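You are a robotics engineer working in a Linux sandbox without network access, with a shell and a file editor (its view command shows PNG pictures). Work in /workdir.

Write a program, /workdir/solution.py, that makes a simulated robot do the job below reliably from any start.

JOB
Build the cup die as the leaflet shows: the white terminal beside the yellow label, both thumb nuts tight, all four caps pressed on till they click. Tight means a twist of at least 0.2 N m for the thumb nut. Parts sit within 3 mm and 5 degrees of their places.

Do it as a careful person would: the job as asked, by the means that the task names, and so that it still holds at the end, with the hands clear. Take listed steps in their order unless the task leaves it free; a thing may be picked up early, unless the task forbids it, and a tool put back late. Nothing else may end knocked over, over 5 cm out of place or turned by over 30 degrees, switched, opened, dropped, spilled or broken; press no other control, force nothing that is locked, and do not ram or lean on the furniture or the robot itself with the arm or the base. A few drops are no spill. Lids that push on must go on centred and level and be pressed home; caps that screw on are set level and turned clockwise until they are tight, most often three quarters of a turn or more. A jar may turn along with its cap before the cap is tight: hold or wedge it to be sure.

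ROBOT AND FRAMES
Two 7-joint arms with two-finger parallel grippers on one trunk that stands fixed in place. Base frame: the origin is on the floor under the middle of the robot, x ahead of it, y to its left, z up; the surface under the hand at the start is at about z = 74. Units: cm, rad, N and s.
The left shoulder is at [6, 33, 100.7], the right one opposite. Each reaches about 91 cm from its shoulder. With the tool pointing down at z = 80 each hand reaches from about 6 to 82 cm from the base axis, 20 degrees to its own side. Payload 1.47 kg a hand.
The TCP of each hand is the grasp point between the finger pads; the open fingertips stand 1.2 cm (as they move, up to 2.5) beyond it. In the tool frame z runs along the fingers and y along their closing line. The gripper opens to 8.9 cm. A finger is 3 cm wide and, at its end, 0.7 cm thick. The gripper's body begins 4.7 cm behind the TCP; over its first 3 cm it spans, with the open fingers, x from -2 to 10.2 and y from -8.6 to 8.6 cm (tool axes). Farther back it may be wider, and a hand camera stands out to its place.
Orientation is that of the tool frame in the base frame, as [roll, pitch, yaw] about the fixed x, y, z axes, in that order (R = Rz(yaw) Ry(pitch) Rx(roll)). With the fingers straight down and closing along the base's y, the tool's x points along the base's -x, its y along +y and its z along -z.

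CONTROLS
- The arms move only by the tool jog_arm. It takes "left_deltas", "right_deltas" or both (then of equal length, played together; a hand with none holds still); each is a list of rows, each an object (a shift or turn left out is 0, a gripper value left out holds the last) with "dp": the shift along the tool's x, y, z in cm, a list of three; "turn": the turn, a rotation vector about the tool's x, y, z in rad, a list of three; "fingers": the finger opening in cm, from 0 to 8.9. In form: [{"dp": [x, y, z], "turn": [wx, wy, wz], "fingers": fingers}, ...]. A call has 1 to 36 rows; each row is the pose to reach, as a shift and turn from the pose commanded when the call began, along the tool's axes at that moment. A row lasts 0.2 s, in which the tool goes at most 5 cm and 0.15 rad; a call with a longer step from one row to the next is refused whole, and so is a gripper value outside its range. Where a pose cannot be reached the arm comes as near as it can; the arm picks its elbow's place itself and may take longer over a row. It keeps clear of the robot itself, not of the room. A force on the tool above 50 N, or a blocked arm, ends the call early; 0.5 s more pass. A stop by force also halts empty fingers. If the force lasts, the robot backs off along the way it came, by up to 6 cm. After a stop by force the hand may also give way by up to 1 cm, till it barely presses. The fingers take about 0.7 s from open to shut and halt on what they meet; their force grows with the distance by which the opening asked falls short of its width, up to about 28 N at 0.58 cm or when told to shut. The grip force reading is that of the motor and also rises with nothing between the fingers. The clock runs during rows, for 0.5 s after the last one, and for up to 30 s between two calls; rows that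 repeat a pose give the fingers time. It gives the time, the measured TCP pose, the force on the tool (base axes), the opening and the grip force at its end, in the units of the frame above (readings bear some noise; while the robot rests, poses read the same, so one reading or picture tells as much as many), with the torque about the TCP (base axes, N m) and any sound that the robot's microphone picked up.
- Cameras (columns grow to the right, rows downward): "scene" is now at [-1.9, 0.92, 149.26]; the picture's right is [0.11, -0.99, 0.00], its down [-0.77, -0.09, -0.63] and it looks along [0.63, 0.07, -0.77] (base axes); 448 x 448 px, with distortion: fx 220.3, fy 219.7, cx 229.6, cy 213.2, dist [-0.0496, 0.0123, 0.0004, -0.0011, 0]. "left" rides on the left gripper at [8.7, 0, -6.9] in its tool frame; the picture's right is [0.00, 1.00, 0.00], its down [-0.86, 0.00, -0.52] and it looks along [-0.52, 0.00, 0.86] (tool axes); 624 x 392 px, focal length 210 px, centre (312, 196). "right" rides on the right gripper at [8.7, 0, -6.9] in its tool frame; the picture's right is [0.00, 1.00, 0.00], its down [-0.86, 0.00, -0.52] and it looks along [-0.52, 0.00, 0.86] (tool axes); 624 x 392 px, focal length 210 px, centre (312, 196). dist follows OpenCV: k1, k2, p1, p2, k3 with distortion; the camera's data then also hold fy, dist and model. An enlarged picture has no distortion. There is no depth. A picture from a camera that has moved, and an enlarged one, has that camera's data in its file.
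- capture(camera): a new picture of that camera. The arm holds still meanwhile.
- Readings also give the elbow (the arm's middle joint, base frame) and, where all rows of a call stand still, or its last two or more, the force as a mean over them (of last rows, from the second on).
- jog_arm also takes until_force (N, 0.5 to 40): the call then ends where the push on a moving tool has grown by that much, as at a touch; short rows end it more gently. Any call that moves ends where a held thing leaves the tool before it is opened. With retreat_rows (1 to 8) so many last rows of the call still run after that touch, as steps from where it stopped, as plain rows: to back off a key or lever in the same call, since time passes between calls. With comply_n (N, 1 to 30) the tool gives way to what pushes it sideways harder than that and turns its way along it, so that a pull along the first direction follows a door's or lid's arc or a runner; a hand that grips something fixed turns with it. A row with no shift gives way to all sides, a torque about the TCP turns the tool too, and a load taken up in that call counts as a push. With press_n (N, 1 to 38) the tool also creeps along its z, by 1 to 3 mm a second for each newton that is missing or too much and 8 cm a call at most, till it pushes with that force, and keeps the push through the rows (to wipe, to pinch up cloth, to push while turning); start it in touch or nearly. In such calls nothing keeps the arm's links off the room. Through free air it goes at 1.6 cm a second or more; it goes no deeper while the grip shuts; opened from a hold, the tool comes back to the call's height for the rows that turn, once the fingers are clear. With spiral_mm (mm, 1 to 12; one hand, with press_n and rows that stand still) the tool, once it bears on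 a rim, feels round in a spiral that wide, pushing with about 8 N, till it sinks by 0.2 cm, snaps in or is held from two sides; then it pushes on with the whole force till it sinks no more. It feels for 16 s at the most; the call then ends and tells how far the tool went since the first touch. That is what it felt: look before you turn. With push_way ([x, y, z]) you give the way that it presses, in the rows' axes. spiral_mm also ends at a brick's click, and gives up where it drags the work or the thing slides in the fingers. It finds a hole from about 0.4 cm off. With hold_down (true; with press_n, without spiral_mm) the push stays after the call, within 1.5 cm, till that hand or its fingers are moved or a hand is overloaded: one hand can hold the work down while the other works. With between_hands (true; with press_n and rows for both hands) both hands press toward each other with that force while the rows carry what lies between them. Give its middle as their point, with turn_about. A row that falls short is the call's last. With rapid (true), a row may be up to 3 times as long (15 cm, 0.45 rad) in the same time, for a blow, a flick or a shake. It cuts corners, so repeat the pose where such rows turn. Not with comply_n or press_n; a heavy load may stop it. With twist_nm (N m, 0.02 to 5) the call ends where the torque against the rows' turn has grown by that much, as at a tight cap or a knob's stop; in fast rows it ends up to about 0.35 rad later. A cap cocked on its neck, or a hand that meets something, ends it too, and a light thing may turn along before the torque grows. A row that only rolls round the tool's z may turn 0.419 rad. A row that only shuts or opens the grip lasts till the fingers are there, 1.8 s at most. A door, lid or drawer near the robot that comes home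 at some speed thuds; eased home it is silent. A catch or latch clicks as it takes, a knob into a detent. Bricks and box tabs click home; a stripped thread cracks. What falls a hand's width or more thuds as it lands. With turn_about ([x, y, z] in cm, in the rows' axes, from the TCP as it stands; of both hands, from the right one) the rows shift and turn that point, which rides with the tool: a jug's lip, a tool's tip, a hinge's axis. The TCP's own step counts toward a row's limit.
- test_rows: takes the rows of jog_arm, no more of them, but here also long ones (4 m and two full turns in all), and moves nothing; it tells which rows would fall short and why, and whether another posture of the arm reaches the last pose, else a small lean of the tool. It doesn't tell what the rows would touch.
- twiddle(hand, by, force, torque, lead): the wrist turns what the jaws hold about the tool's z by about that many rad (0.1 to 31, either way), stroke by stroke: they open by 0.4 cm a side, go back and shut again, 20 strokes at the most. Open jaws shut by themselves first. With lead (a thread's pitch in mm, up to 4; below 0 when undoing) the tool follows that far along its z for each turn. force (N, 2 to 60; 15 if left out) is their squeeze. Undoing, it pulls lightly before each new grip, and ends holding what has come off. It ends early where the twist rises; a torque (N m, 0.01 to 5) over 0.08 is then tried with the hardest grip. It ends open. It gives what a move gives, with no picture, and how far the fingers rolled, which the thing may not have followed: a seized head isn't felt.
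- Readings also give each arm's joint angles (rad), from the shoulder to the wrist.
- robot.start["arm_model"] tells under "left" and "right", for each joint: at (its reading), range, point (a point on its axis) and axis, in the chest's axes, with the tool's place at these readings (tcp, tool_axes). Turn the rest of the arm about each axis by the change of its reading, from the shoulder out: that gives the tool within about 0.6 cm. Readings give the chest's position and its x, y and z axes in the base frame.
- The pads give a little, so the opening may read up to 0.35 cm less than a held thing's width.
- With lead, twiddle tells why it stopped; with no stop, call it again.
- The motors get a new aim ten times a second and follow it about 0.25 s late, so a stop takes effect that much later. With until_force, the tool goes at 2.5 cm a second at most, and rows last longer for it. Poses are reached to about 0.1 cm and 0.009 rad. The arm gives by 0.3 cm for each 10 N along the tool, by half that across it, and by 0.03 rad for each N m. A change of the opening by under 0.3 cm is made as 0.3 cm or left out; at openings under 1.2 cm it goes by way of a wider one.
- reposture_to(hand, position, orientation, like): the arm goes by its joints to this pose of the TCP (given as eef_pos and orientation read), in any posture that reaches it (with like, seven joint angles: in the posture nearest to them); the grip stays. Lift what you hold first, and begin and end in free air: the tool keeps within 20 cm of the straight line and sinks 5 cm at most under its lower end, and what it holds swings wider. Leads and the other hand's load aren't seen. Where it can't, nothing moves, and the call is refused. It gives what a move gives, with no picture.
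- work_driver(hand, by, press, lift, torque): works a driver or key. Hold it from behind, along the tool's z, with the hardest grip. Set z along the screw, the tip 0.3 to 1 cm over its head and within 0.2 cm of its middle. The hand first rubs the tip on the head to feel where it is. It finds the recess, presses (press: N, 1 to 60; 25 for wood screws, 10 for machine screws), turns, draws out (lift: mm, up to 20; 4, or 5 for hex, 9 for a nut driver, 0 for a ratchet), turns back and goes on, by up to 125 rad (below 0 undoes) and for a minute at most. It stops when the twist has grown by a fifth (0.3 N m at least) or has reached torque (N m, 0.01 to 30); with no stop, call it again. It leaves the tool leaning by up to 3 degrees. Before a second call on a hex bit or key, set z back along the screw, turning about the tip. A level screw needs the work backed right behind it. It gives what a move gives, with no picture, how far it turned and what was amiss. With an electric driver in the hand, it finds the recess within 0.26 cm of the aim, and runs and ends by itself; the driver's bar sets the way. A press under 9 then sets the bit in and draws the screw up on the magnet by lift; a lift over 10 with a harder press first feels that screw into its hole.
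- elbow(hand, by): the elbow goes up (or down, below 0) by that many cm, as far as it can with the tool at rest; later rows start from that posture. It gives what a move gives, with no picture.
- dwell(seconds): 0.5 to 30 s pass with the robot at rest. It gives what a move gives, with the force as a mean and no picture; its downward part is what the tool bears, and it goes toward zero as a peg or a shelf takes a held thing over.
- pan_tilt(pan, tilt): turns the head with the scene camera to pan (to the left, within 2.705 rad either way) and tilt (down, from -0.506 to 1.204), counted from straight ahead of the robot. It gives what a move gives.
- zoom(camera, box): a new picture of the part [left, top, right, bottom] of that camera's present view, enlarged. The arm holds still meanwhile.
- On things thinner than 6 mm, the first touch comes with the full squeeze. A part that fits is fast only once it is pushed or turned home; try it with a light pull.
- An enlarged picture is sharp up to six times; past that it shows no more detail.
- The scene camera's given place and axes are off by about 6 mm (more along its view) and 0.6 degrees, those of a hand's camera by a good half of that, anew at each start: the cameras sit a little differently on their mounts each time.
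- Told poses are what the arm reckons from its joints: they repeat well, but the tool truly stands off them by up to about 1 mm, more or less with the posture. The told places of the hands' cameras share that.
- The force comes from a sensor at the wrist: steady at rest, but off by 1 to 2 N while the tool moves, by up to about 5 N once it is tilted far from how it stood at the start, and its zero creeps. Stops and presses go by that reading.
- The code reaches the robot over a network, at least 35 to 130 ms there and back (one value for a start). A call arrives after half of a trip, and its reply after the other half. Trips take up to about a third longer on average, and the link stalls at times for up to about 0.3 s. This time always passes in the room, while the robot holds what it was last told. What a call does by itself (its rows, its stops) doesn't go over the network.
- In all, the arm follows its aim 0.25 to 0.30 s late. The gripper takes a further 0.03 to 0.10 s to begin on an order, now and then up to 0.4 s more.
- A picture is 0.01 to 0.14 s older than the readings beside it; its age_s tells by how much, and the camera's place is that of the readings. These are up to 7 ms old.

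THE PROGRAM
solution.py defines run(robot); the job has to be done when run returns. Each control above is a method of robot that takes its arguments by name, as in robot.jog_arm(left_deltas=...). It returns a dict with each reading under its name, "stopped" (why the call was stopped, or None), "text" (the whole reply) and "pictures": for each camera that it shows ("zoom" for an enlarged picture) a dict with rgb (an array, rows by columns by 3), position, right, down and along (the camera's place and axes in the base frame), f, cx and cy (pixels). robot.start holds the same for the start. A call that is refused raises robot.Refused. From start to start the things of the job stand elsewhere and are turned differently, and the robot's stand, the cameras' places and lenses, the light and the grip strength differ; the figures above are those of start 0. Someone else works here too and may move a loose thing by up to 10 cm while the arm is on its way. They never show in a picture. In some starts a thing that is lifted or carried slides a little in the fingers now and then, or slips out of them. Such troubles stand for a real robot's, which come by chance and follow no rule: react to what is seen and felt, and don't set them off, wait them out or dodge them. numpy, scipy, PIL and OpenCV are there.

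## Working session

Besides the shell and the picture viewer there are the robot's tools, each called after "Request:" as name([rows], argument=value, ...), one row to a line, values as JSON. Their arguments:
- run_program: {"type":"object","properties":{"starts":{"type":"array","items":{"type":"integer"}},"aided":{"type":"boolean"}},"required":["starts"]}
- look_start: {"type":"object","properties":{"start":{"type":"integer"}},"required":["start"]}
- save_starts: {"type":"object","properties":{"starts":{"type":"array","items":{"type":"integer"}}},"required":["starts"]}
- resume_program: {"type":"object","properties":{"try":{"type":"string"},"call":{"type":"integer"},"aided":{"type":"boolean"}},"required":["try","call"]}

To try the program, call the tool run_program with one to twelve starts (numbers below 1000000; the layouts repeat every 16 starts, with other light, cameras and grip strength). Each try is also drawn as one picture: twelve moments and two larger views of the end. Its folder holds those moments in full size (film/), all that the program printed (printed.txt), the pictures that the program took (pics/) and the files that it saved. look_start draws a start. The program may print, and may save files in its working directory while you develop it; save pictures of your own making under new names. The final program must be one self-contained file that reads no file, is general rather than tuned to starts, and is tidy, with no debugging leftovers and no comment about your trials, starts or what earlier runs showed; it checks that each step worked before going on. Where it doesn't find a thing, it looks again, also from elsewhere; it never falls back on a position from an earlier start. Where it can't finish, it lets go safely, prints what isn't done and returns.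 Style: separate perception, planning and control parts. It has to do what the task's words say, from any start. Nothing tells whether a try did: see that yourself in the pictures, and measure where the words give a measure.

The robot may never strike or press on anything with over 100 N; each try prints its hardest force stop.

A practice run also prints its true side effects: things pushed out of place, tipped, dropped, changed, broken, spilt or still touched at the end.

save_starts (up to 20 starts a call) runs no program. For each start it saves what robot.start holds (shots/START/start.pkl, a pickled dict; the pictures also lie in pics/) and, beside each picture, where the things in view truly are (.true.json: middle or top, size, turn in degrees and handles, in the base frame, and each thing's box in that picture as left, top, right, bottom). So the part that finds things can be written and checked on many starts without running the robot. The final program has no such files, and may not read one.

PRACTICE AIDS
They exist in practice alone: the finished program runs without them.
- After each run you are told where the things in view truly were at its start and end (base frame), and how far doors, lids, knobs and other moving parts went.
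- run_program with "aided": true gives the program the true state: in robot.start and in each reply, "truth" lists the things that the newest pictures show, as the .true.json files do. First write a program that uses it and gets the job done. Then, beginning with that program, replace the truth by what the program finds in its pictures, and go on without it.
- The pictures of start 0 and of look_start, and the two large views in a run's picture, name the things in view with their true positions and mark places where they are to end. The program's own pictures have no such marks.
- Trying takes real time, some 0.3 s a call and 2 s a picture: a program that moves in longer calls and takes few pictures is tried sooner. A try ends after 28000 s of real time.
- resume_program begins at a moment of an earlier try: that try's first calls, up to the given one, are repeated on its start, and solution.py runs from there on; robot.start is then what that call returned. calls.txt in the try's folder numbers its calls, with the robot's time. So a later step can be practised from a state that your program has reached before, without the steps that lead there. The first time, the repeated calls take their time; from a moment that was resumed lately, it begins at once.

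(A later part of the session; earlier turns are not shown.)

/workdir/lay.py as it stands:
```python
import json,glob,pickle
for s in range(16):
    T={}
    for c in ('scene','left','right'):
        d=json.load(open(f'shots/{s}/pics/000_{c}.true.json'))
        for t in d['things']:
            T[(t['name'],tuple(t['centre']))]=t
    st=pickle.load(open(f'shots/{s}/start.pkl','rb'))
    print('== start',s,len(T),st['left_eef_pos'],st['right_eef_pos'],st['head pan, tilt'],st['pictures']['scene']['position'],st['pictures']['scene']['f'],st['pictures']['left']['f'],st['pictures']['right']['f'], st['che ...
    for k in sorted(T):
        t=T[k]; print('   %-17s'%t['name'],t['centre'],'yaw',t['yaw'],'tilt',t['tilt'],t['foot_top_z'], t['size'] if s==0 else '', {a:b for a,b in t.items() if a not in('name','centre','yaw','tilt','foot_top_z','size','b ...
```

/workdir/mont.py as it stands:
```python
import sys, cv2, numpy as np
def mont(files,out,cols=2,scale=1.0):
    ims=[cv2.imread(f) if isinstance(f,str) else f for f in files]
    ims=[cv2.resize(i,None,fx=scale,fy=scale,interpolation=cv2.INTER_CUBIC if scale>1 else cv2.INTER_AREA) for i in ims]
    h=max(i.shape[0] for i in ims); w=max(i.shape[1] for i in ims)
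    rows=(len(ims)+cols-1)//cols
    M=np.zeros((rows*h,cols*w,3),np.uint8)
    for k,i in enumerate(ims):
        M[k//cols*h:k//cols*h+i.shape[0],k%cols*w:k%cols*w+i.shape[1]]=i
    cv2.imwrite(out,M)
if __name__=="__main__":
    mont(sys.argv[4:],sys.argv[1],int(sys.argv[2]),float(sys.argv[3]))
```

View /workdir/v/a.png

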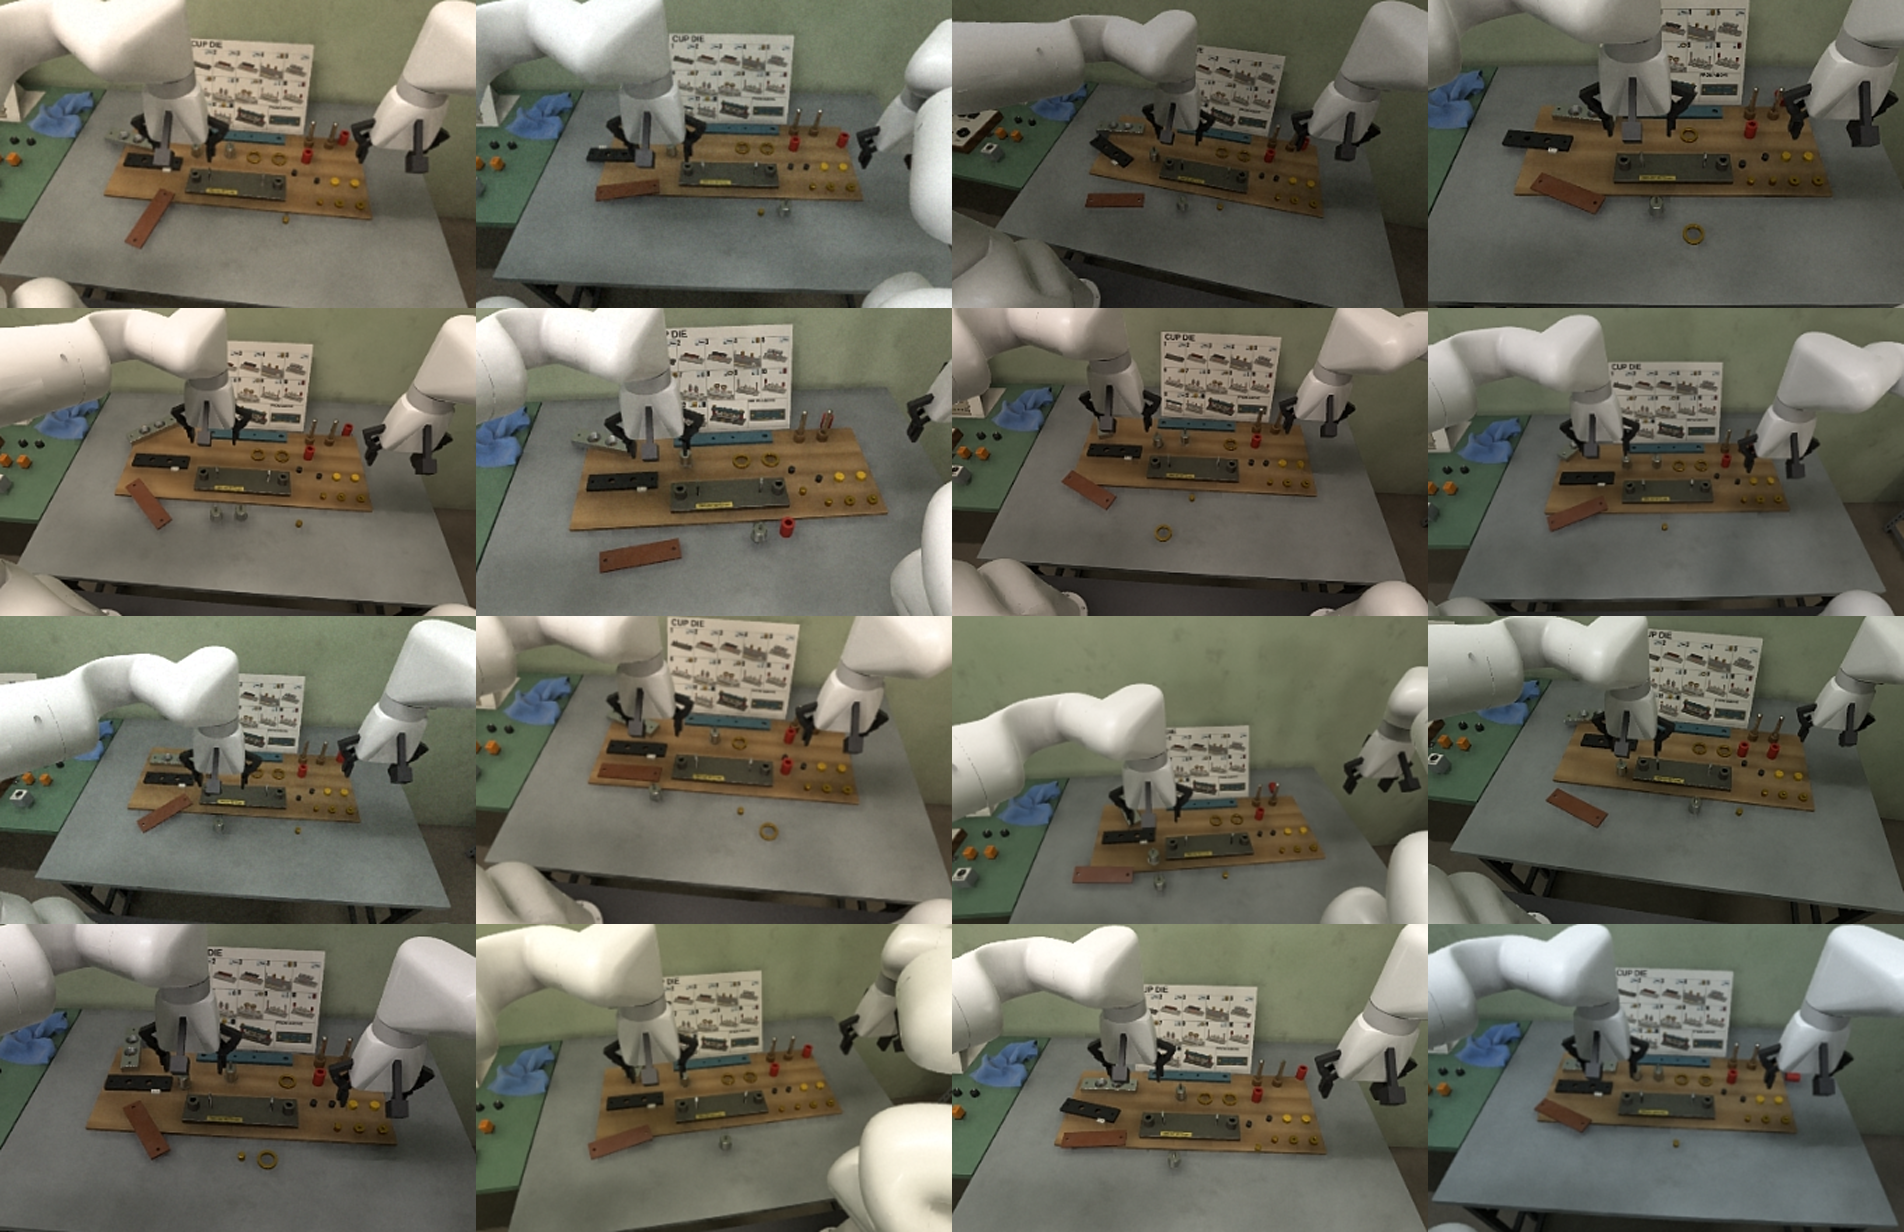

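```bash
cd /workdir
cat > kin0.py <<'EOF'
import numpy as np, pickle
from scipy.spatial.transform import Rotation as Rot
class Kin:
    def __init__(s, m, chest):
        s.q0=np.array(m['at']); s.rng=np.array(m['range']); s.P=np.array(m['point'])+chest; s.A=np.array(m['axis']); s.A/=np.linalg.norm(s.A,axis=1)[:,None]
        s.tcp=np.array(m['tcp'])+chest; s.R=Rot.from_matrix(np.array(m['tool_axes']).T).as_matrix()
    def fk(s,q):
        R=np.eye(3); t=np.zeros(3); P=[];A=[]
        for i in range(7):
            P.append(R@s.P[i]+t); A.append(R@s.A[i])
            r=Rot.from_rotvec(s.A[i]*(q[i]-s.q0[i])).as_matrix()
            t=R@(s.P[i]-r@s.P[i])+t; R=R@r
        return R@s.tcp+t, R@s.R, np.array(P), np.array(A)
if __name__=="__main__":
    np.set_printoptions(precision=3,suppress=True,linewidth=150)
    for st in (0,1):
        s=pickle.load(open(f'shots/{st}/start.pkl','rb'))
        for h in ('left','right'):
            k=Kin(s['arm_model'][h],np.array(s['chest position']))
            p,R,P,A=k.fk(np.zeros(7)); print(h,p); print(R); print(np.c_[P,A])
    for st in range(16):
        s=pickle.load(open(f'shots/{st}/start.pkl','rb')); print(st,s['left_joint angles'],s['right_joint angles'])
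EOF
python3 kin0.py
cat > solution.py <<'EOF'
import numpy as np, json, os, pickle
from scipy.spatial.transform import Rotation as Rot
def pose(r,h): return np.array(r[h+'_eef_pos']), Rot.from_euler('xyz',r[h+'_orientation']).as_matrix()
def tool(psi,tilt=0):
    psi=np.radians(psi); c,s=np.cos(psi),np.sin(psi)
    return np.array([[-c,-s,0],[-s,c,0],[0,0,-1.]])@Rot.from_rotvec([0,np.radians(tilt),0]).as_matrix()
class B:
    def __init__(s,robot): s.r=robot; s.last=robot.start; s.n=0
    def move(s,h,p,R,f=None,**k):
        p0,R0=pose(s.last,h); d=R0.T@(np.array(p)-p0); w=Rot.from_matrix(R0.T@R).as_rotvec()
        n=int(max(np.linalg.norm(d)/4,np.linalg.norm(w)/0.14))+1
        rows=[{"dp":list(d*(i+1)/n),"turn":list(w*(i+1)/n)} for i in range(n)]
        if f is not None:
            rows+= [dict(rows[-1]) for _ in range(4)]
            for r in rows: r['fingers']=f
        s.last=s.r.jog_arm(**{h+'_deltas':rows},**k)
        p1,R1=pose(s.last,h)
        print('move',h,np.round(p,2),'err',np.round(p1-p,3),np.round(Rot.from_matrix(R.T@R1).as_rotvec(),3),s.last['stopped'],s.last[h+'_joint angles'],s.last['time'])
        return s.last
    def zoomat(s,h,P,half):
        p,R=pose(s.last,h); c=R.T@(np.array(P)-p)-np.array([8.7,0,-6.9])
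        z=c@[-.517,0,.856]; u=312+210*c[1]/z; v=196+210*(c@[-.856,0,-.517])/z
        w=210*half/z; hh=w*392/624
        box=[int(max(0,u-w)),int(max(0,v-hh)),int(min(624,u+w)),int(min(392,v+hh))]
        r=s.r.zoom(camera=h,box=box); z=r['pictures']['zoom']; print(box,r['text'],z['rgb'].shape,z['f'],z['cx'],z['cy'],[k for k in r if k!='pictures'][:5])
def run(robot):
    print(os.getcwd(), os.listdir('.'), os.path.exists('/workdir/kin0.py'))
    b=B(robot)
    b.move('right',[40,-40,105],tool(0))
    b.move('left',[50,8,95],tool(0))
    r=robot.capture(camera='left'); print(r['text'])
    for P,hf in (([55,8,77],18),([55,20.5,78],5),([55,16,80],5),([55,-4.5,78],5),([55,0,80],5)): b.zoomat('left',P,hf)
    b.move('left',[54,20,88],tool(0))
    robot.capture(camera='left')
    for P,hf in (([64.8,22.4,78.7],7),([65.5,11.5,78.7],7),([55,20,78],6)): b.zoomat('left',P,hf)
    b.move('left',[62,42,88],tool(0))
    robot.capture(camera='left')
    for P,hf in (([68.7,46,77],11),([59.4,36,76],12)): b.zoomat('left',P,hf)
    b.move('right',[50,-22,86],tool(0))
    robot.capture(camera='right')
    for P,hf in (([49.5,-22.5,76],3),([49.5,-17,76],3),([57.5,-22.5,76],3),([57.5,-17,76],3),([66,-13.5,77.5],6),([73.5,-18,80.7],10),([65.5,-4.7,75.7],5)): b.zoomat('right',P,hf)
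EOF
```

```text
left [ -4.096  32.993 188.916]
[[-1.  0. -0.]
 [-0. -1. -0.]
 [-0. -0.  1.]]
[[  6.01   32.99  100.69    0.      0.     -1.   ]
 [  6.01   32.99  100.69    0.      1.      0.   ]
 [  6.003  32.987 129.991   0.      0.     -1.   ]
 [ 11.263  32.987 129.989  -0.      1.      0.   ]
 [  3.509  32.984 164.232   0.      0.     -1.   ]
 [  3.509  32.984 164.232  -0.      1.      0.   ]
 [ -4.093  32.986 173.936   0.      0.     -1.   ]]
right [ -4.095 -33.023 188.919]
[[-1.  0. -0.]
 [-0. -1. -0.]
 [-0. -0.  1.]]
[[  6.01  -33.01  100.69    0.      0.      1.   ]
 [  6.01  -33.01  100.69   -0.      1.      0.   ]
 [  6.014 -33.013 129.989  -0.      0.      1.   ]
 [ 11.263 -33.014 129.99   -0.      1.      0.   ]
 [  3.513 -33.009 164.235  -0.     -0.      1.   ]
 [  3.513 -33.009 164.235  -0.      1.      0.   ]
 [ -4.087 -33.018 173.939  -0.     -0.      1.   ]]
left [ -4.094  33.015 188.921]
[[-1. -0.  0.]
 [ 0. -1. -0.]
 [ 0. -0.  1.]]
[[  5.99   33.01  100.7     0.      0.     -1.   ]
 [  5.99   33.01  100.7     0.      1.      0.   ]
 [  5.993  33.006 130.     -0.     -0.     -1.   ]
 [ 11.246  33.009 129.999   0.      1.     -0.   ]
 [  3.494  33.013 164.242   0.      0.     -1.   ]
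 [  3.494  33.013 164.242   0.      1.      0.   ]
 [ -4.101  33.009 173.941  -0.      0.     -1.   ]]
right [ -4.122 -32.993 188.925]
[[-1. -0. -0.]
 [ 0. -1.  0.]
 [-0.  0.  1.]]
[[  5.99  -32.99  100.7     0.      0.      1.   ]
 [  5.99  -32.99  100.7     0.      1.      0.   ]
 [  5.989 -32.986 129.995  -0.      0.      1.   ]
 [ 11.238 -32.99  129.997   0.      1.      0.   ]
 [  3.479 -32.987 164.244  -0.      0.      1.   ]
 [  3.479 -32.987 164.244   0.      1.     -0.   ]
 [ -4.123 -32.987 173.945  -0.      0.      1.   ]]
0 [1.075, -0.497, -0.412, 2.126, -0.194, 1.48, -2.414] [1.337, -0.653, -0.759, 2.133, -0.431, 1.52, -2.428]
1 [1.059, -0.361, -0.375, 2.053, -0.131, 1.429, -2.417] [-1.056, -0.67, 0.784, 2.251, 0.461, 1.417, 2.674]
2 [0.702, -0.188, -0.223, 2.07, -0.044, 1.255, -2.646] [1.445, -0.475, -0.833, 2.005, -0.347, 1.475, -2.436]
3 [0.579, -0.14, 0.131, 1.908, 0.017, 1.372, -2.435] [1.283, -0.771, -0.721, 2.19, -0.478, 1.581, -2.426]
4 [0.483, -0.073, 0.052, 1.937, 0.003, 1.278, -2.606] [1.086, -0.665, -0.724, 2.231, -0.424, 1.457, -2.615]
5 [0.482, -0.021, 0.089, 1.913, 0.002, 1.25, -2.571] [-1.401, -0.421, 0.916, 2.073, 0.339, 1.349, 2.534]
6 [0.684, -0.288, -0.251, 2.061, -0.072, 1.361, -2.684] [1.696, -0.66, -1.197, 2.028, -0.614, 1.422, -2.452]
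7 [0.993, -0.182, -0.469, 1.977, -0.084, 1.328, -2.592] [1.306, -0.721, -0.764, 2.236, -0.48, 1.482, -2.416]
8 [0.696, -0.216, -0.021, 2.012, -0.005, 1.344, -2.464] [1.339, -0.686, -0.724, 2.053, -0.435, 1.63, -2.431]
9 [0.686, -0.272, -0.253, 2.131, -0.07, 1.274, -2.677] [1.41, -0.517, -0.843, 2.14, -0.386, 1.377, -2.426]
10 [0.579, -0.136, 0.133, 1.868, 0.017, 1.408, -2.435] [-1.232, -0.307, 0.698, 1.916, 0.195, 1.463, 2.562]
11 [0.702, -0.166, -0.216, 2.093, -0.037, 1.21, -2.641] [1.895, -0.613, -1.524, 1.847, -0.627, 1.37, -2.618]
12 [0.476, -0.108, 0.035, 1.906, 0.003, 1.344, -2.63] [1.384, -0.576, -0.841, 2.21, -0.428, 1.361, -2.414]
13 [0.581, -0.138, 0.126, 1.831, 0.017, 1.447, -2.436] [-1.23, -0.452, 0.754, 2.046, 0.307, 1.442, 2.571]
14 [0.85, -0.195, -0.349, 1.957, -0.068, 1.368, -2.62] [1.283, -0.791, -0.682, 2.112, -0.468, 1.682, -2.435]
15 [0.705, -0.206, -0.23, 2.011, -0.049, 1.333, -2.651] [1.344, -0.632, -0.763, 2.108, -0.421, 1.525, -2.431]
```

Request:
run_program(starts=[0])

```text
start 0: the program ran to its end; ended at 13 s after 26 calls; force stops 0; side effects: none; picture: runs/004_start0/film.png
truly, at the start (base frame, cm): insulating plate middle [40.0, 31.1, 75.1], turned -17.0 degrees; heater plate middle [59.4, 36.0, 75.8], turned -90.0 degrees; cavity block middle [68.7, 46.0, 76.3], turned 79.0 degrees; punch plate middle [74.5, 8.0, 75.8], turned -90.0 degrees; ejector plug middle [43.1, -7.2, 75.0], turned 165.0 degrees; cup punch middle [64.8, 22.4, 78.7], turned 134.0 degrees; draw ring middle [65.5, 3.5, 75.7], turned -90.0 degrees; guide pillar middle [73.5, -14.5, 80.7], turned -90.0 degrees; rubber spring middle [66.0, -13.5, 77.5], turned -90.0 degrees; ejector plug middle [49.5, -17.0, 76.2], turned -90.0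 degrees; cup punch middle [65.5, 11.5, 78.7], turned -90.0 degrees; draw ring middle [65.5, -4.7, 75.7], turned -90.0 degrees; guide pillar middle [73.5, -21.5, 80.7], turned -90.0 degrees; rubber spring middle [75.9, -26.3, 77.5], turned -176.0 degrees; thumb nut middle [49.5, -22.5, 76.0], turned 90.0 degrees; punch cap middle [60.0, -9.6, 76.0], turned 60.0 degrees
truly, at the end (base frame, cm): insulating plate middle [40.0, 31.1, 75.1], turned -17.0 degrees; heater plate middle [59.4, 36.0, 75.8], turned -90.0 degrees; cavity block middle [68.7, 46.0, 76.3], turned 79.0 degrees; punch plate middle [74.5, 8.0, 75.8], turned -90.0 degrees; ejector plug middle [43.1, -7.2, 75.0], turned 165.0 degrees; cup punch middle [64.8, 22.4, 78.7], turned 134.0 degrees; draw ring middle [65.5, 3.5, 75.7], turned -90.0 degrees; guide pillar middle [73.5, -14.5, 80.7], turned -90.0 degrees; rubber spring middle [66.0, -13.5, 77.5], turned -90.0 degrees; ejector plug middle [49.5, -17.0, 76.2], turned -90.0 degrees; cup punch middle [65.5, 11.5, 78.7], turned -90.0 degrees; draw ring middle [65.5, -4.7, 75.7], turned -90.0 degrees; guide pillar middle [73.5, -21.5, 80.7], turned -90.0 degrees; rubber spring middle [75.9, -26.3, 77.5], turned -176.0 degrees; thumb nut middle [49.5, -22.5, 76.0], turned 90.0 degrees; pillar cap middle [57.5, -22.0, 76.0], turned 90.0 degrees
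0 ['stopped', 'text', '7.61 times; it has an f, cx and cy of its own']
move left [54 20 88] err [-0.05 -0.09 -0.05] [-0.001  0.002 -0.001] None [0.892, 0.243, -0.656, 2.063, 0.19, 0.897, -3.012] 5.8
[272, 231, 395, 308] 5.07 times; it has an f, cx and cy of its own (392, 624, 3) 1065.3 202.9 -176.9 ['stopped', 'text', '5.07 times; it has an f, cx and cy of its own']
[178, 235, 299, 311] 5.16 times; it has an f, cx and cy of its own (392, 624, 3) 1082.9 691.0 -201.1 ['stopped', 'text', '5.16 times; it has an f, cx and cy of its own']
[248, 151, 377, 232] 4.84 times; it has an f, cx and cy of its own (392, 624, 3) 1015.8 309.6 217.8 ['stopped', 'text', '4.84 times; it has an f, cx and cy of its own']
move left [62 42 88] err [ 0.08 -0.14 -0.06] [ 0.003 -0.002  0.002] None [-0.744, 0.508, 0.695, 1.747, -0.374, 1.019, -3.058] 8.9
[250, 168, 449, 293] 3.14 times; it has an f, cx and cy of its own (392, 624, 3) 658.5 194.4 87.8 ['stopped', 'text', '3.14 times; it has an f, cx and cy of its own']
[117, 63, 379, 228] 2.38 times; it has an f, cx and cy of its own (392, 624, 3) 498.9 464.0 316.0 ['stopped', 'text', '2.38 times; it has an f, cx and cy of its own']
move right [ 50 -22  86] err [ 0.01 -0.04 -0.06] [0.004 0.004 0.001] None [2.051, -0.527, -1.724, 2.217, -0.658, 0.953, -2.416] 11.6
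[273, 156, 340, 198] 9.31 times; it has an f, cx and cy of its own (392, 624, 3) 1955.7 363.2 373.0 ['stopped', 'text', '9.31 times; it has an f, cx and cy of its own']
[335, 156, 402, 198] 9.31 times; it has an f, cx and cy of its own (392, 624, 3) 1955.7 -214.2 373.0 ['stopped', 'text', '9.31 times; it has an f, cx and cy of its own']
[280, 226, 335, 261] 11.20 times; it has an f, cx and cy of its own (392, 624, 3) 2351.9 362.4 -336.0 ['stopped', 'text', '11.20 times; it has an f, cx and cy of its own']
[331, 226, 386, 261] 11.20 times; it has an f, cx and cy of its own (392, 624, 3) 2351.9 -208.8 -336.0 ['stopped', 'text', '11.20 times; it has an f, cx and cy of its own']
[332, 273, 430, 334] 6.37 times; it has an f, cx and cy of its own (392, 624, 3) 1337.1 -127.3 -488.5 ['stopped', 'text', '6.37 times; it has an f, cx and cy of its own']
[265, 313, 421, 392] 4.00 times; it has an f, cx and cy of its own (392, 624, 3) 840.0 188.0 -392.0 ['stopped', 'text', '4.00 times; it has an f, cx and cy of its own']
[408, 264, 485, 312] 8.10 times; it has an f, cx and cy of its own (392, 624, 3) 1701.8 -778.0 -549.6 ['stopped', 'text', '8.10 times; it has an f, cx and cy of its own']
```

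```bash
cd /workdir; P=runs/004_start0/pics; head -c 900 runs/004_start0/printed.txt; ls $P/*.png | tr '\n' ' '; python3 mont.py v/a.png 3 1 $P/00[3-9]*.png $P/01[0-3]*.png;  python3 mont.py v/b.png 3 1 $P/01[4-9]*.png $P/02*.png
```

```text
/workdir/runs/004_start0 ['.link', 'solution.py', 'printed.txt', 'pics'] True
move right [ 40 -40 105] err [ 0.01 -0.1   0.01] [-0.004  0.    -0.001] None [1.115, -0.899, -0.873, 2.18, -0.641, 1.625, -2.705] 1.6
move left [50  8 95] err [0.07 0.01 0.05] [-0.002  0.002 -0.002] None [1.052, 0.162, -0.569, 1.92, 0.098, 1.087, -2.695] 3.5
taken
[178, 103, 444, 270] 2.35 times; it has an f, cx and cy of its own (392, 624, 3) 492.6 314.3 218.3 ['stopped', 'text', '2.35 times; it has an f, cx and cy of its own']
[368, 166, 444, 214] 8.17 times; it has an f, cx and cy of its own (392, 624, 3) 1714.9 -455.7 245.0 ['stopped', 'text', '8.17 times; it has an f, cx and cy of its own']
[336, 173, 417, 224] 7.69 times; it has an f, cx and cy of its own (392, 624, 3) 1614.1 -183.8 176.8 ['stopped', 'text', '7.69 times; it has an f, cx and cy of its own']
[178, 166, 254, 214] 8.17 times; it has an f, cx runs/004_start0/pics/000_left.png runs/004_start0/pics/000_right.png runs/004_start0/pics/000_scene.png runs/004_start0/pics/003_left.png runs/004_start0/pics/004_zoom.png runs/004_start0/pics/005_zoom.png runs/004_start0/pics/006_zoom.png runs/004_start0/pics/007_zoom.png runs/004_start0/pics/008_zoom.png runs/004_start0/pics/011_left.png runs/004_start0/pics/012_zoom.png runs/004_start0/pics/013_zoom.png runs/004_start0/pics/014_zoom.png runs/004_start0/pics/016_left.png runs/004_start0/pics/017_zoom.png runs/004_start0/pics/018_zoom.png runs/004_start0/pics/021_right.png runs/004_start0/pics/022_zoom.png runs/004_start0/pics/023_zoom.png runs/004_start0/pics/024_zoom.png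 runs/004_start0/pics/025_zoom.png runs/004_start0/pics/026_zoom.png runs/004_start0/pics/027_zoom.png runs/004_start0/pics/028_zoom.png 
```

View /workdir/v/a.png

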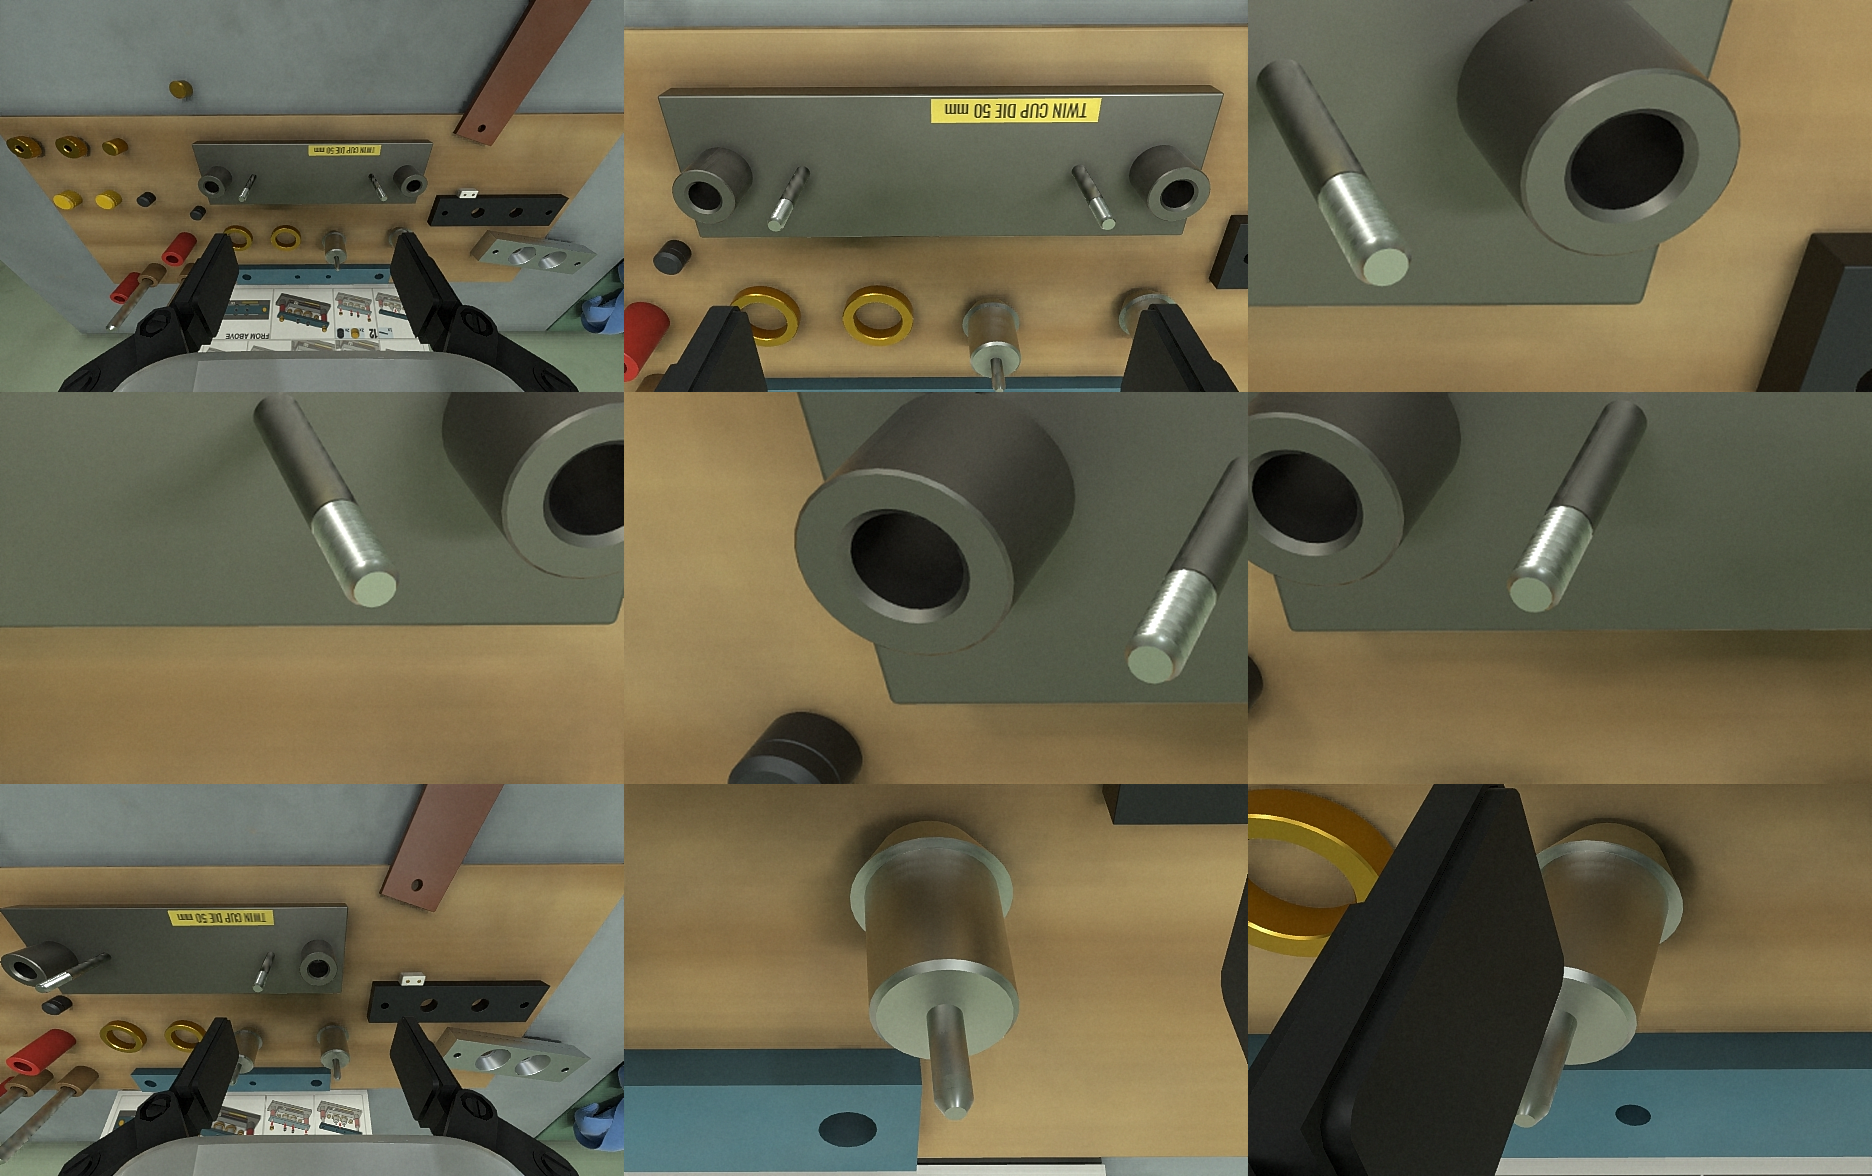

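View /workdir/v/b.png

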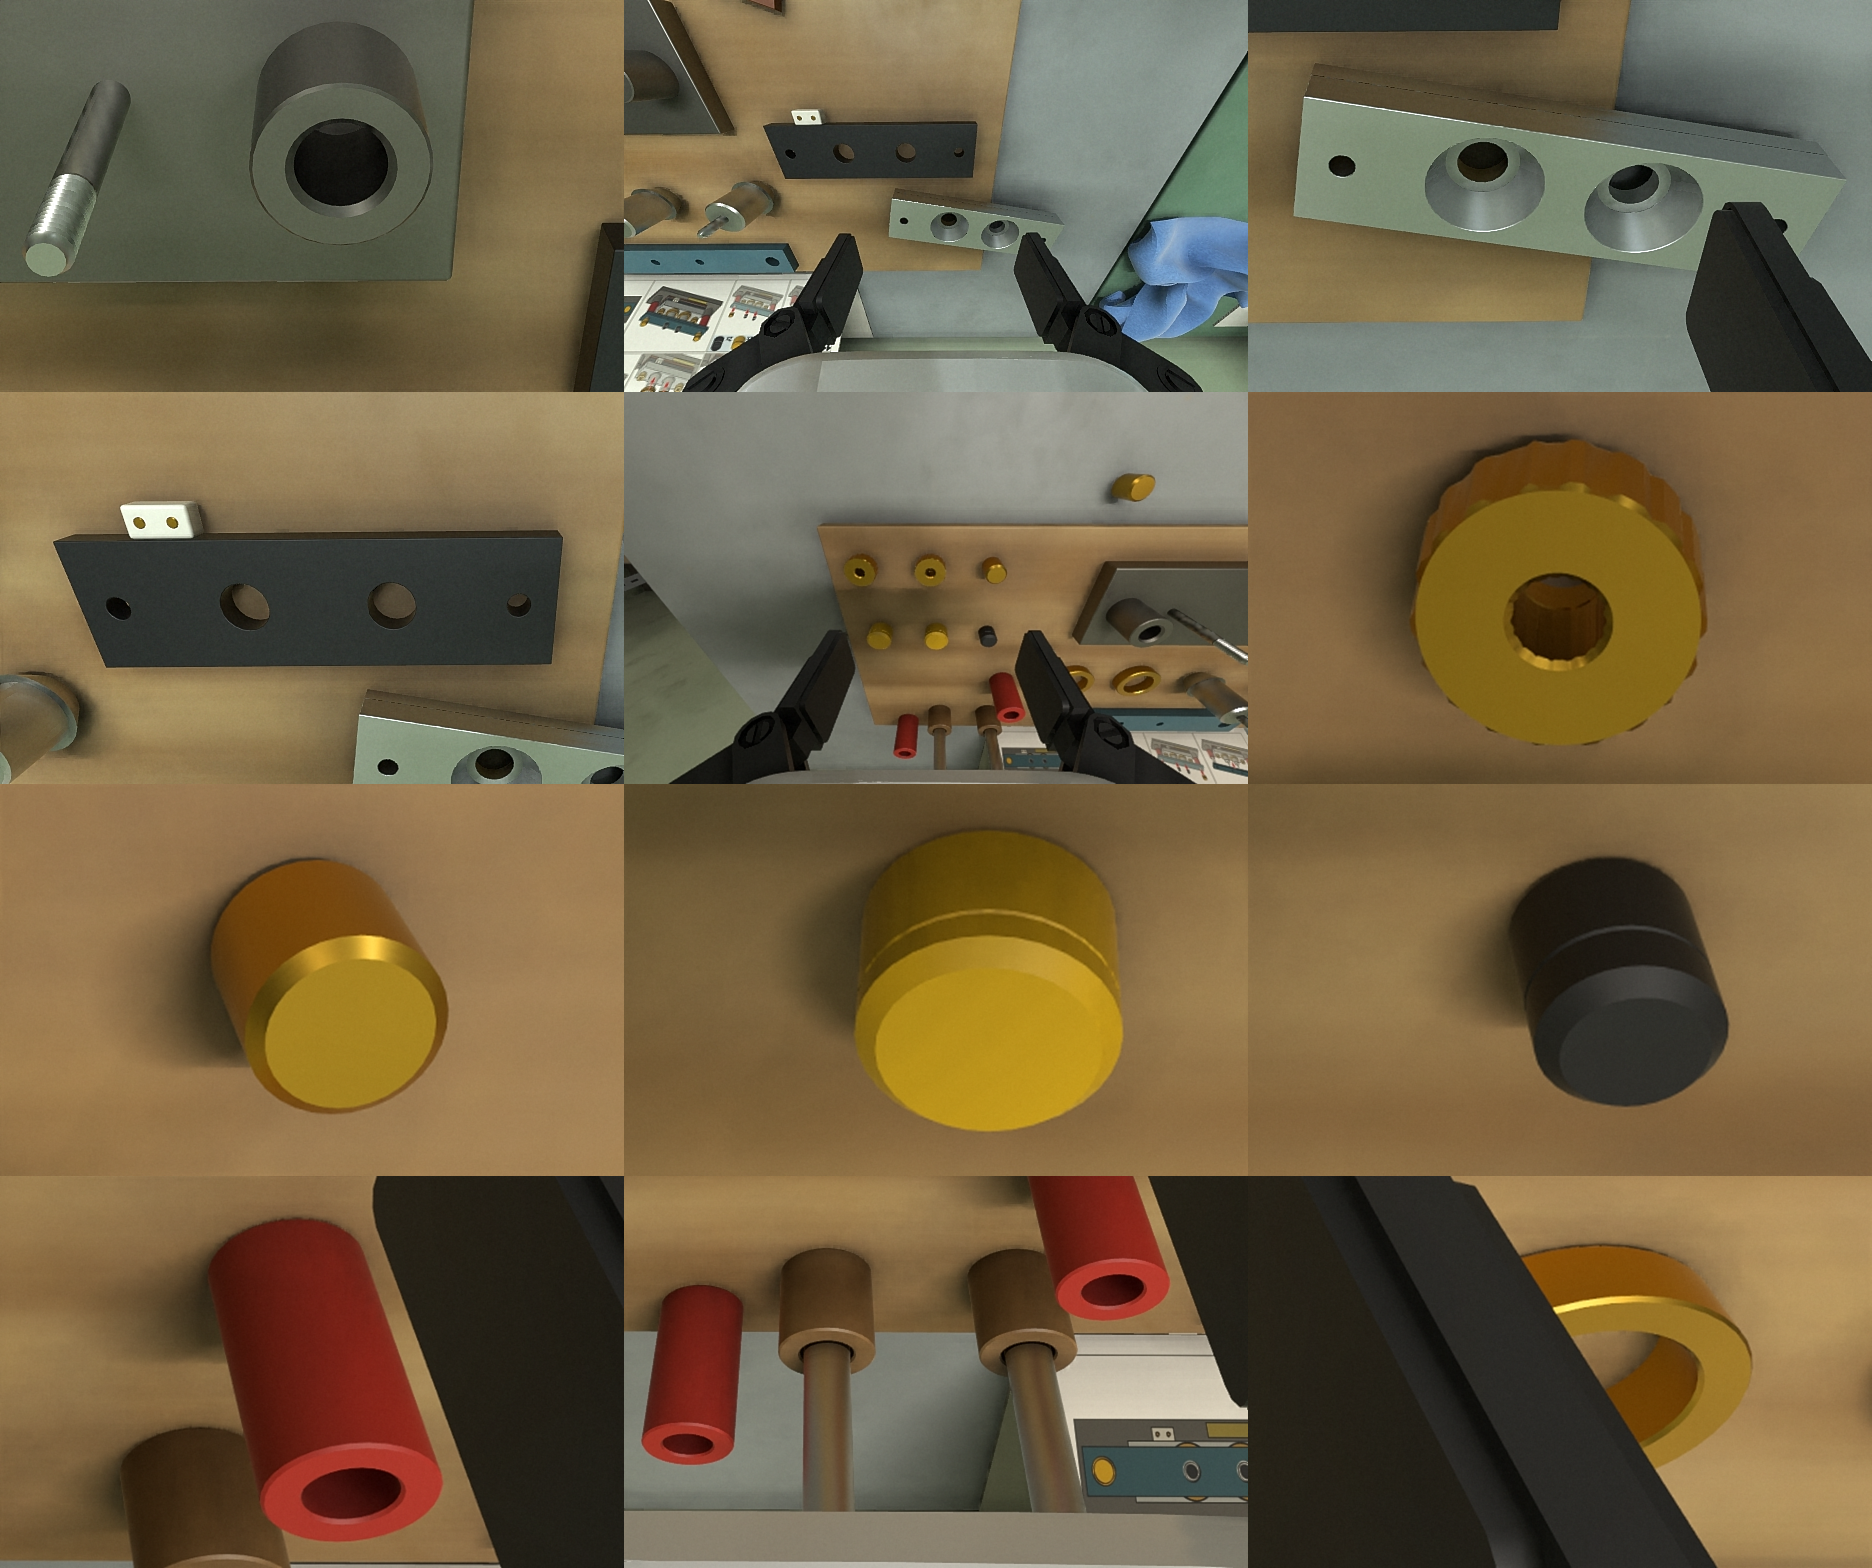

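```bash
mkdir -p /workdir/src; cd /workdir; cat > src/a_geom.py <<'EOF'
import cv2
import numpy as np
from scipy.spatial.transform import Rotation

# ======================================================================================
# Geometry. A pose is a 4 x 4 matrix; lengths are in cm and angles in rad.
# ======================================================================================

X, Y, Z = np.eye(3)
DEG = np.pi / 180


def pose(position=(0, 0, 0), turn=(0, 0, 0)):
    """Pose(s) from position(s) and rotation vector(s)."""
    position, turn = np.broadcast_arrays(np.asarray(position, float), np.asarray(turn, float))
    out = np.zeros(position.shape[:-1] + (4, 4))
    matrices = Rotation.from_rotvec(turn.reshape(-1, 3).copy()).as_matrix()
    out[..., :3, :3] = matrices.reshape(position.shape + (3,))
    out[..., :3, 3] = position
    out[..., 3, 3] = 1
    return out


def spin(axis, angle):
    return pose(turn=np.multiply.outer(angle, axis))


def inverse(frame):
    return np.linalg.inv(frame)


def apply(frame, points):
    """Points (M x 3) of one or many frames, in the frames' parent."""
    return rotate(frame, points) + frame[..., None, :3, 3]


def rotate(frame, vectors):
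    return np.asarray(vectors) @ np.swapaxes(frame[..., :3, :3], -1, -2)


def origin(frame):
    return frame[..., :3, 3]


def shifted(frame, offset):
    return pose(offset) @ frame


def turn_of(frame):
    matrices = frame[..., :3, :3]
    return Rotation.from_matrix(matrices.reshape(-1, 3, 3)).as_rotvec().reshape(matrices.shape[:-1])


def yaw_of(frame):
    return np.arctan2(frame[..., 1, 0], frame[..., 0, 0])


def lean_of(frame):
    """Angle between a frame's z and the vertical."""
    return np.arccos(np.clip(frame[..., 2, 2], -1, 1))


def norm(vectors):
    return np.linalg.norm(vectors, axis=-1)


def unit(vectors):
    return vectors / np.maximum(norm(vectors), 1e-9)[..., None]


def wrap(angle):
    return (angle + np.pi) % (2 * np.pi) - np.pi


def grid(*axes):
    return np.stack(np.meshgrid(*axes, indexing="ij"), -1).reshape(-1, len(axes))


def tool_pose(position, heading, tilt=0.0):
    """A hand pointing down, its camera looking toward `heading`; tilt > 0 raises the camera."""
    return pose(position) @ spin(Z, heading) @ spin(Y, np.pi + np.asarray(tilt))


def heading_of(tool):
    return np.arctan2(-tool[..., 0, 1], tool[..., 1, 1])
EOF
cat > kin1.py <<'EOF'
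exec(open('/workdir/src/a_geom.py').read())
class Kinematics:
    def __init__(self, model, chest):
        self.rest = np.array(model["at"])
        self.limits = np.array(model["range"])
        self.points = apply(chest, model["point"])
        self.axes = unit(rotate(chest, model["axis"]))
        self.tool = chest @ pose(model["tcp"], Rotation.from_matrix(np.transpose(model["tool_axes"])).as_rotvec())
        self.shoulder = self.points[0]
        self.hand = self.axes[0][2]
    def forward(self, joints):
        frame = np.broadcast_to(np.eye(4), joints.shape[:-1] + (4, 4))
        points, axes = [], []
        for i in range(7):
            points.append(apply(frame, self.points[i:i + 1])[..., 0, :])
            axes.append(rotate(frame, self.axes[i:i + 1])[..., 0, :])
            frame = frame @ pose(self.points[i]) @ spin(self.axes[i], joints[..., i] - self.rest[i]) @ pose(-self.points[i])
        return frame @ self.tool, np.stack(points, -2), np.stack(axes, -2)
    def solve(self, tools):
        tools = tools.reshape(-1, 4, 4)
        wrist = origin(tools) - 22 * tools[:, :3, 2] - self.shoulder
        azimuth = np.arctan2(wrist[:, 1], wrist[:, 0])
        joints = np.tile([0, 0.3, 0, 1.7, 0, 1.1, 0.0], (len(tools), 1))
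        joints[:, 0] = self.hand * azimuth
        joints[:, 6] = self.hand * wrap(azimuth + np.pi - heading_of(tools))
        free = [0, 1, 3, 4, 5, 6]
        for _ in range(25):
            now, points, axes = self.forward(joints)
            error = np.c_[(origin(tools) - origin(now)) / 30, turn_of(tools @ inverse(now))]
            J = np.concatenate([np.cross(axes, origin(now)[:, None] - points) / 30, axes], -1)[:, free]
            step = np.linalg.solve(J @ np.swapaxes(J, 1, 2) + 1e-3 * np.eye(6), J @ error[..., None])[..., 0]
            joints[:, free] += step / np.maximum(1, np.abs(step).max(1) / 0.4)[:, None]
            joints[:, 3] = np.maximum(joints[:, 3], 0.55)
        return wrap(joints), norm(error) < 2e-3, points
def chest_of(s):
    c=np.eye(4); c[:3,:3]=np.transpose(s['chest axes']); c[:3,3]=s['chest position']; return c
if __name__=="__main__":
    import pickle,time
    np.set_printoptions(precision=2,suppress=True,linewidth=150)
    s=pickle.load(open('shots/0/start.pkl','rb'))
    for h,sg in (('left',1),('right',-1)):
        k=Kinematics(s['arm_model'][h],chest_of(s))
        for p,psi,t in (([55,8*sg,80],0,0),([55,8*sg,80],90,0),([55,8*sg,80],-90,0),([76,33*sg,78],180,0),([78,33*sg,78],180,0),([83,33*sg,78],180,20),([83,33*sg,78],20,-20),([35,10*sg,78],20,70),([40,0,78],90,70)):
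            t0=time.time(); q,ok,P=k.solve(tool_pose(p,psi*DEG,t*DEG)); print(h,p,psi,t,q[0],ok,P[0,4],round(time.time()-t0,3))
    import json,glob
    for st in range(6):
        s=pickle.load(open(f'shots/{st}/start.pkl','rb'))
        for h in ('left','right'):
            T=pose(s[h+'_eef_pos'],Rotation.from_euler('xyz',s[h+'_orientation']).as_rotvec()); c=s['pictures'][h]
            C=np.eye(4); C[:3,:3]=np.c_[c['right'],c['down'],c['along']]; C[:3,3]=c['position']
            M=inverse(T)@C; print(st,h,np.round(M[:3,3],3).tolist(),np.round(M[:3,2],4).tolist(),np.round(M[:3,0],4).tolist())
EOF
python3 kin1.py
```

```text
left [55, 8, 80] 0 0 [ 0.47  0.48  0.    1.9   0.    0.76 -2.67] [ True] [ 48.23  11.46 104.69] 0.013
left [55, 8, 80] 90 0 [ 0.47  0.48  0.    1.9   0.    0.76 -1.1 ] [ True] [ 48.22  11.45 104.69] 0.012
left [55, 8, 80] -90 0 [0.47 0.48 0.   1.9  0.   0.76 2.04] [ True] [ 48.23  11.45 104.69] 0.012
left [76, 33, 78] 180 0 [ 0.    1.06  0.    0.95  0.    1.13 -0.  ] [ True] [ 68.4   32.99 102.69] 0.012
left [78, 33, 78] 180 0 [ 0.    1.24  0.    0.64  0.    1.27 -0.  ] [ True] [ 70.4   32.99 102.69] 0.012
left [83, 33, 78] 180 20 [ 0.    1.07  0.    1.06  0.    0.67 -0.  ] [ True] [67.41 32.99 98.6 ] 0.012
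left [83, 33, 78] 20 -20 [ 0.03  1.1   0.    1.   -0.19  0.73 -2.64] [ True] [67.93 31.37 98.91] 0.012
left [35, 10, 78] 20 70 [ 0.28  0.78  0.    1.78  0.59  1.7  -2.81] [ True] [53.65 19.39 93.2 ] 0.012
left [40, 0, 78] 90 70 [ 0.37  0.47  0.    2.41  1.84  1.14 -2.87] [ True] [37.99 20.69 93.33] 0.012
right [55, -8, 80] 0 0 [ 0.47  0.48  0.    1.9  -0.    0.76 -2.67] [ True] [ 48.23 -11.45 104.69] 0.013
right [55, -8, 80] 90 0 [ 0.47  0.48  0.    1.9  -0.    0.76  2.04] [ True] [ 48.23 -11.45 104.69] 0.012
right [55, -8, 80] -90 0 [ 0.47  0.48  0.    1.9  -0.    0.76 -1.1 ] [ True] [ 48.22 -11.45 104.69] 0.012
right [76, -33, 78] 180 0 [-0.    1.06  0.    0.96 -0.    1.13  0.  ] [ True] [ 68.4  -32.99 102.69] 0.012
right [78, -33, 78] 180 0 [-0.    1.23  0.    0.64 -0.    1.27  0.  ] [ True] [ 70.4  -32.99 102.69] 0.012
right [83, -33, 78] 180 20 [-0.    1.07  0.    1.06 -0.    0.66  0.  ] [ True] [ 67.41 -32.99  98.6 ] 0.012
right [83, -33, 78] 20 -20 [-0.03  1.09  0.    1.    0.19  0.73  2.64] [ True] [ 67.94 -34.62  98.92] 0.012
right [35, -10, 78] 20 70 [ 0.54  0.98  0.    1.39  0.19  1.98 -3.  ] [ True] [54.75 -3.96 93.51] 0.012
right [40, 0, 78] 90 70 [ 1.06  1.22  0.    0.95 -0.56  2.07  2.66] [ True] [36.49 20.89 92.77] 0.012
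0 left [8.61, 0.035, -7.0] [-0.5171, 0.0002, 0.856] [0.0011, 1.0, 0.0004]
0 right [8.61, -0.039, -6.92] [-0.5163, 0.0002, 0.8564] [0.0002, 1.0, -0.0002]
1 left [8.59, 0.038, -7.02] [-0.5166, -0.0007, 0.8562] [-0.0007, 1.0, 0.0005]
1 right [8.61, -0.078, -6.91] [-0.5174, 0.0007, 0.8558] [-0.0002, 1.0, -0.001]
2 left [8.72, 0.011, -7.02] [-0.5178, -0.0004, 0.8555] [-0.0005, 1.0, 0.0002]
2 right [8.696, 0.068, -6.897] [-0.5171, -0.0023, 0.8558] [-0.0011, 1.0, 0.0021]
3 left [8.766, -0.049, -7.048] [-0.5169, 0.0012, 0.856] [0.0005, 1.0, -0.0012]
3 right [8.7, 0.052, -6.92] [-0.5174, 0.0007, 0.8558] [0.0001, 1.0, -0.0009]
4 left [8.6, -0.033, -6.99] [-0.516, 0.0001, 0.8566] [0.0008, 1.0, 0.0002]
4 right [8.691, -0.066, -6.924] [-0.5158, -0.0001, 0.8568] [0.0001, 1.0, 0.0001]
5 left [8.73, 0.011, -7.01] [-0.5173, 0.0006, 0.8558] [0.0008, 1.0, -0.0003]
5 right [8.69, 0.037, -6.91] [-0.5163, 0.0009, 0.8564] [-0.0006, 1.0, -0.0013]
```

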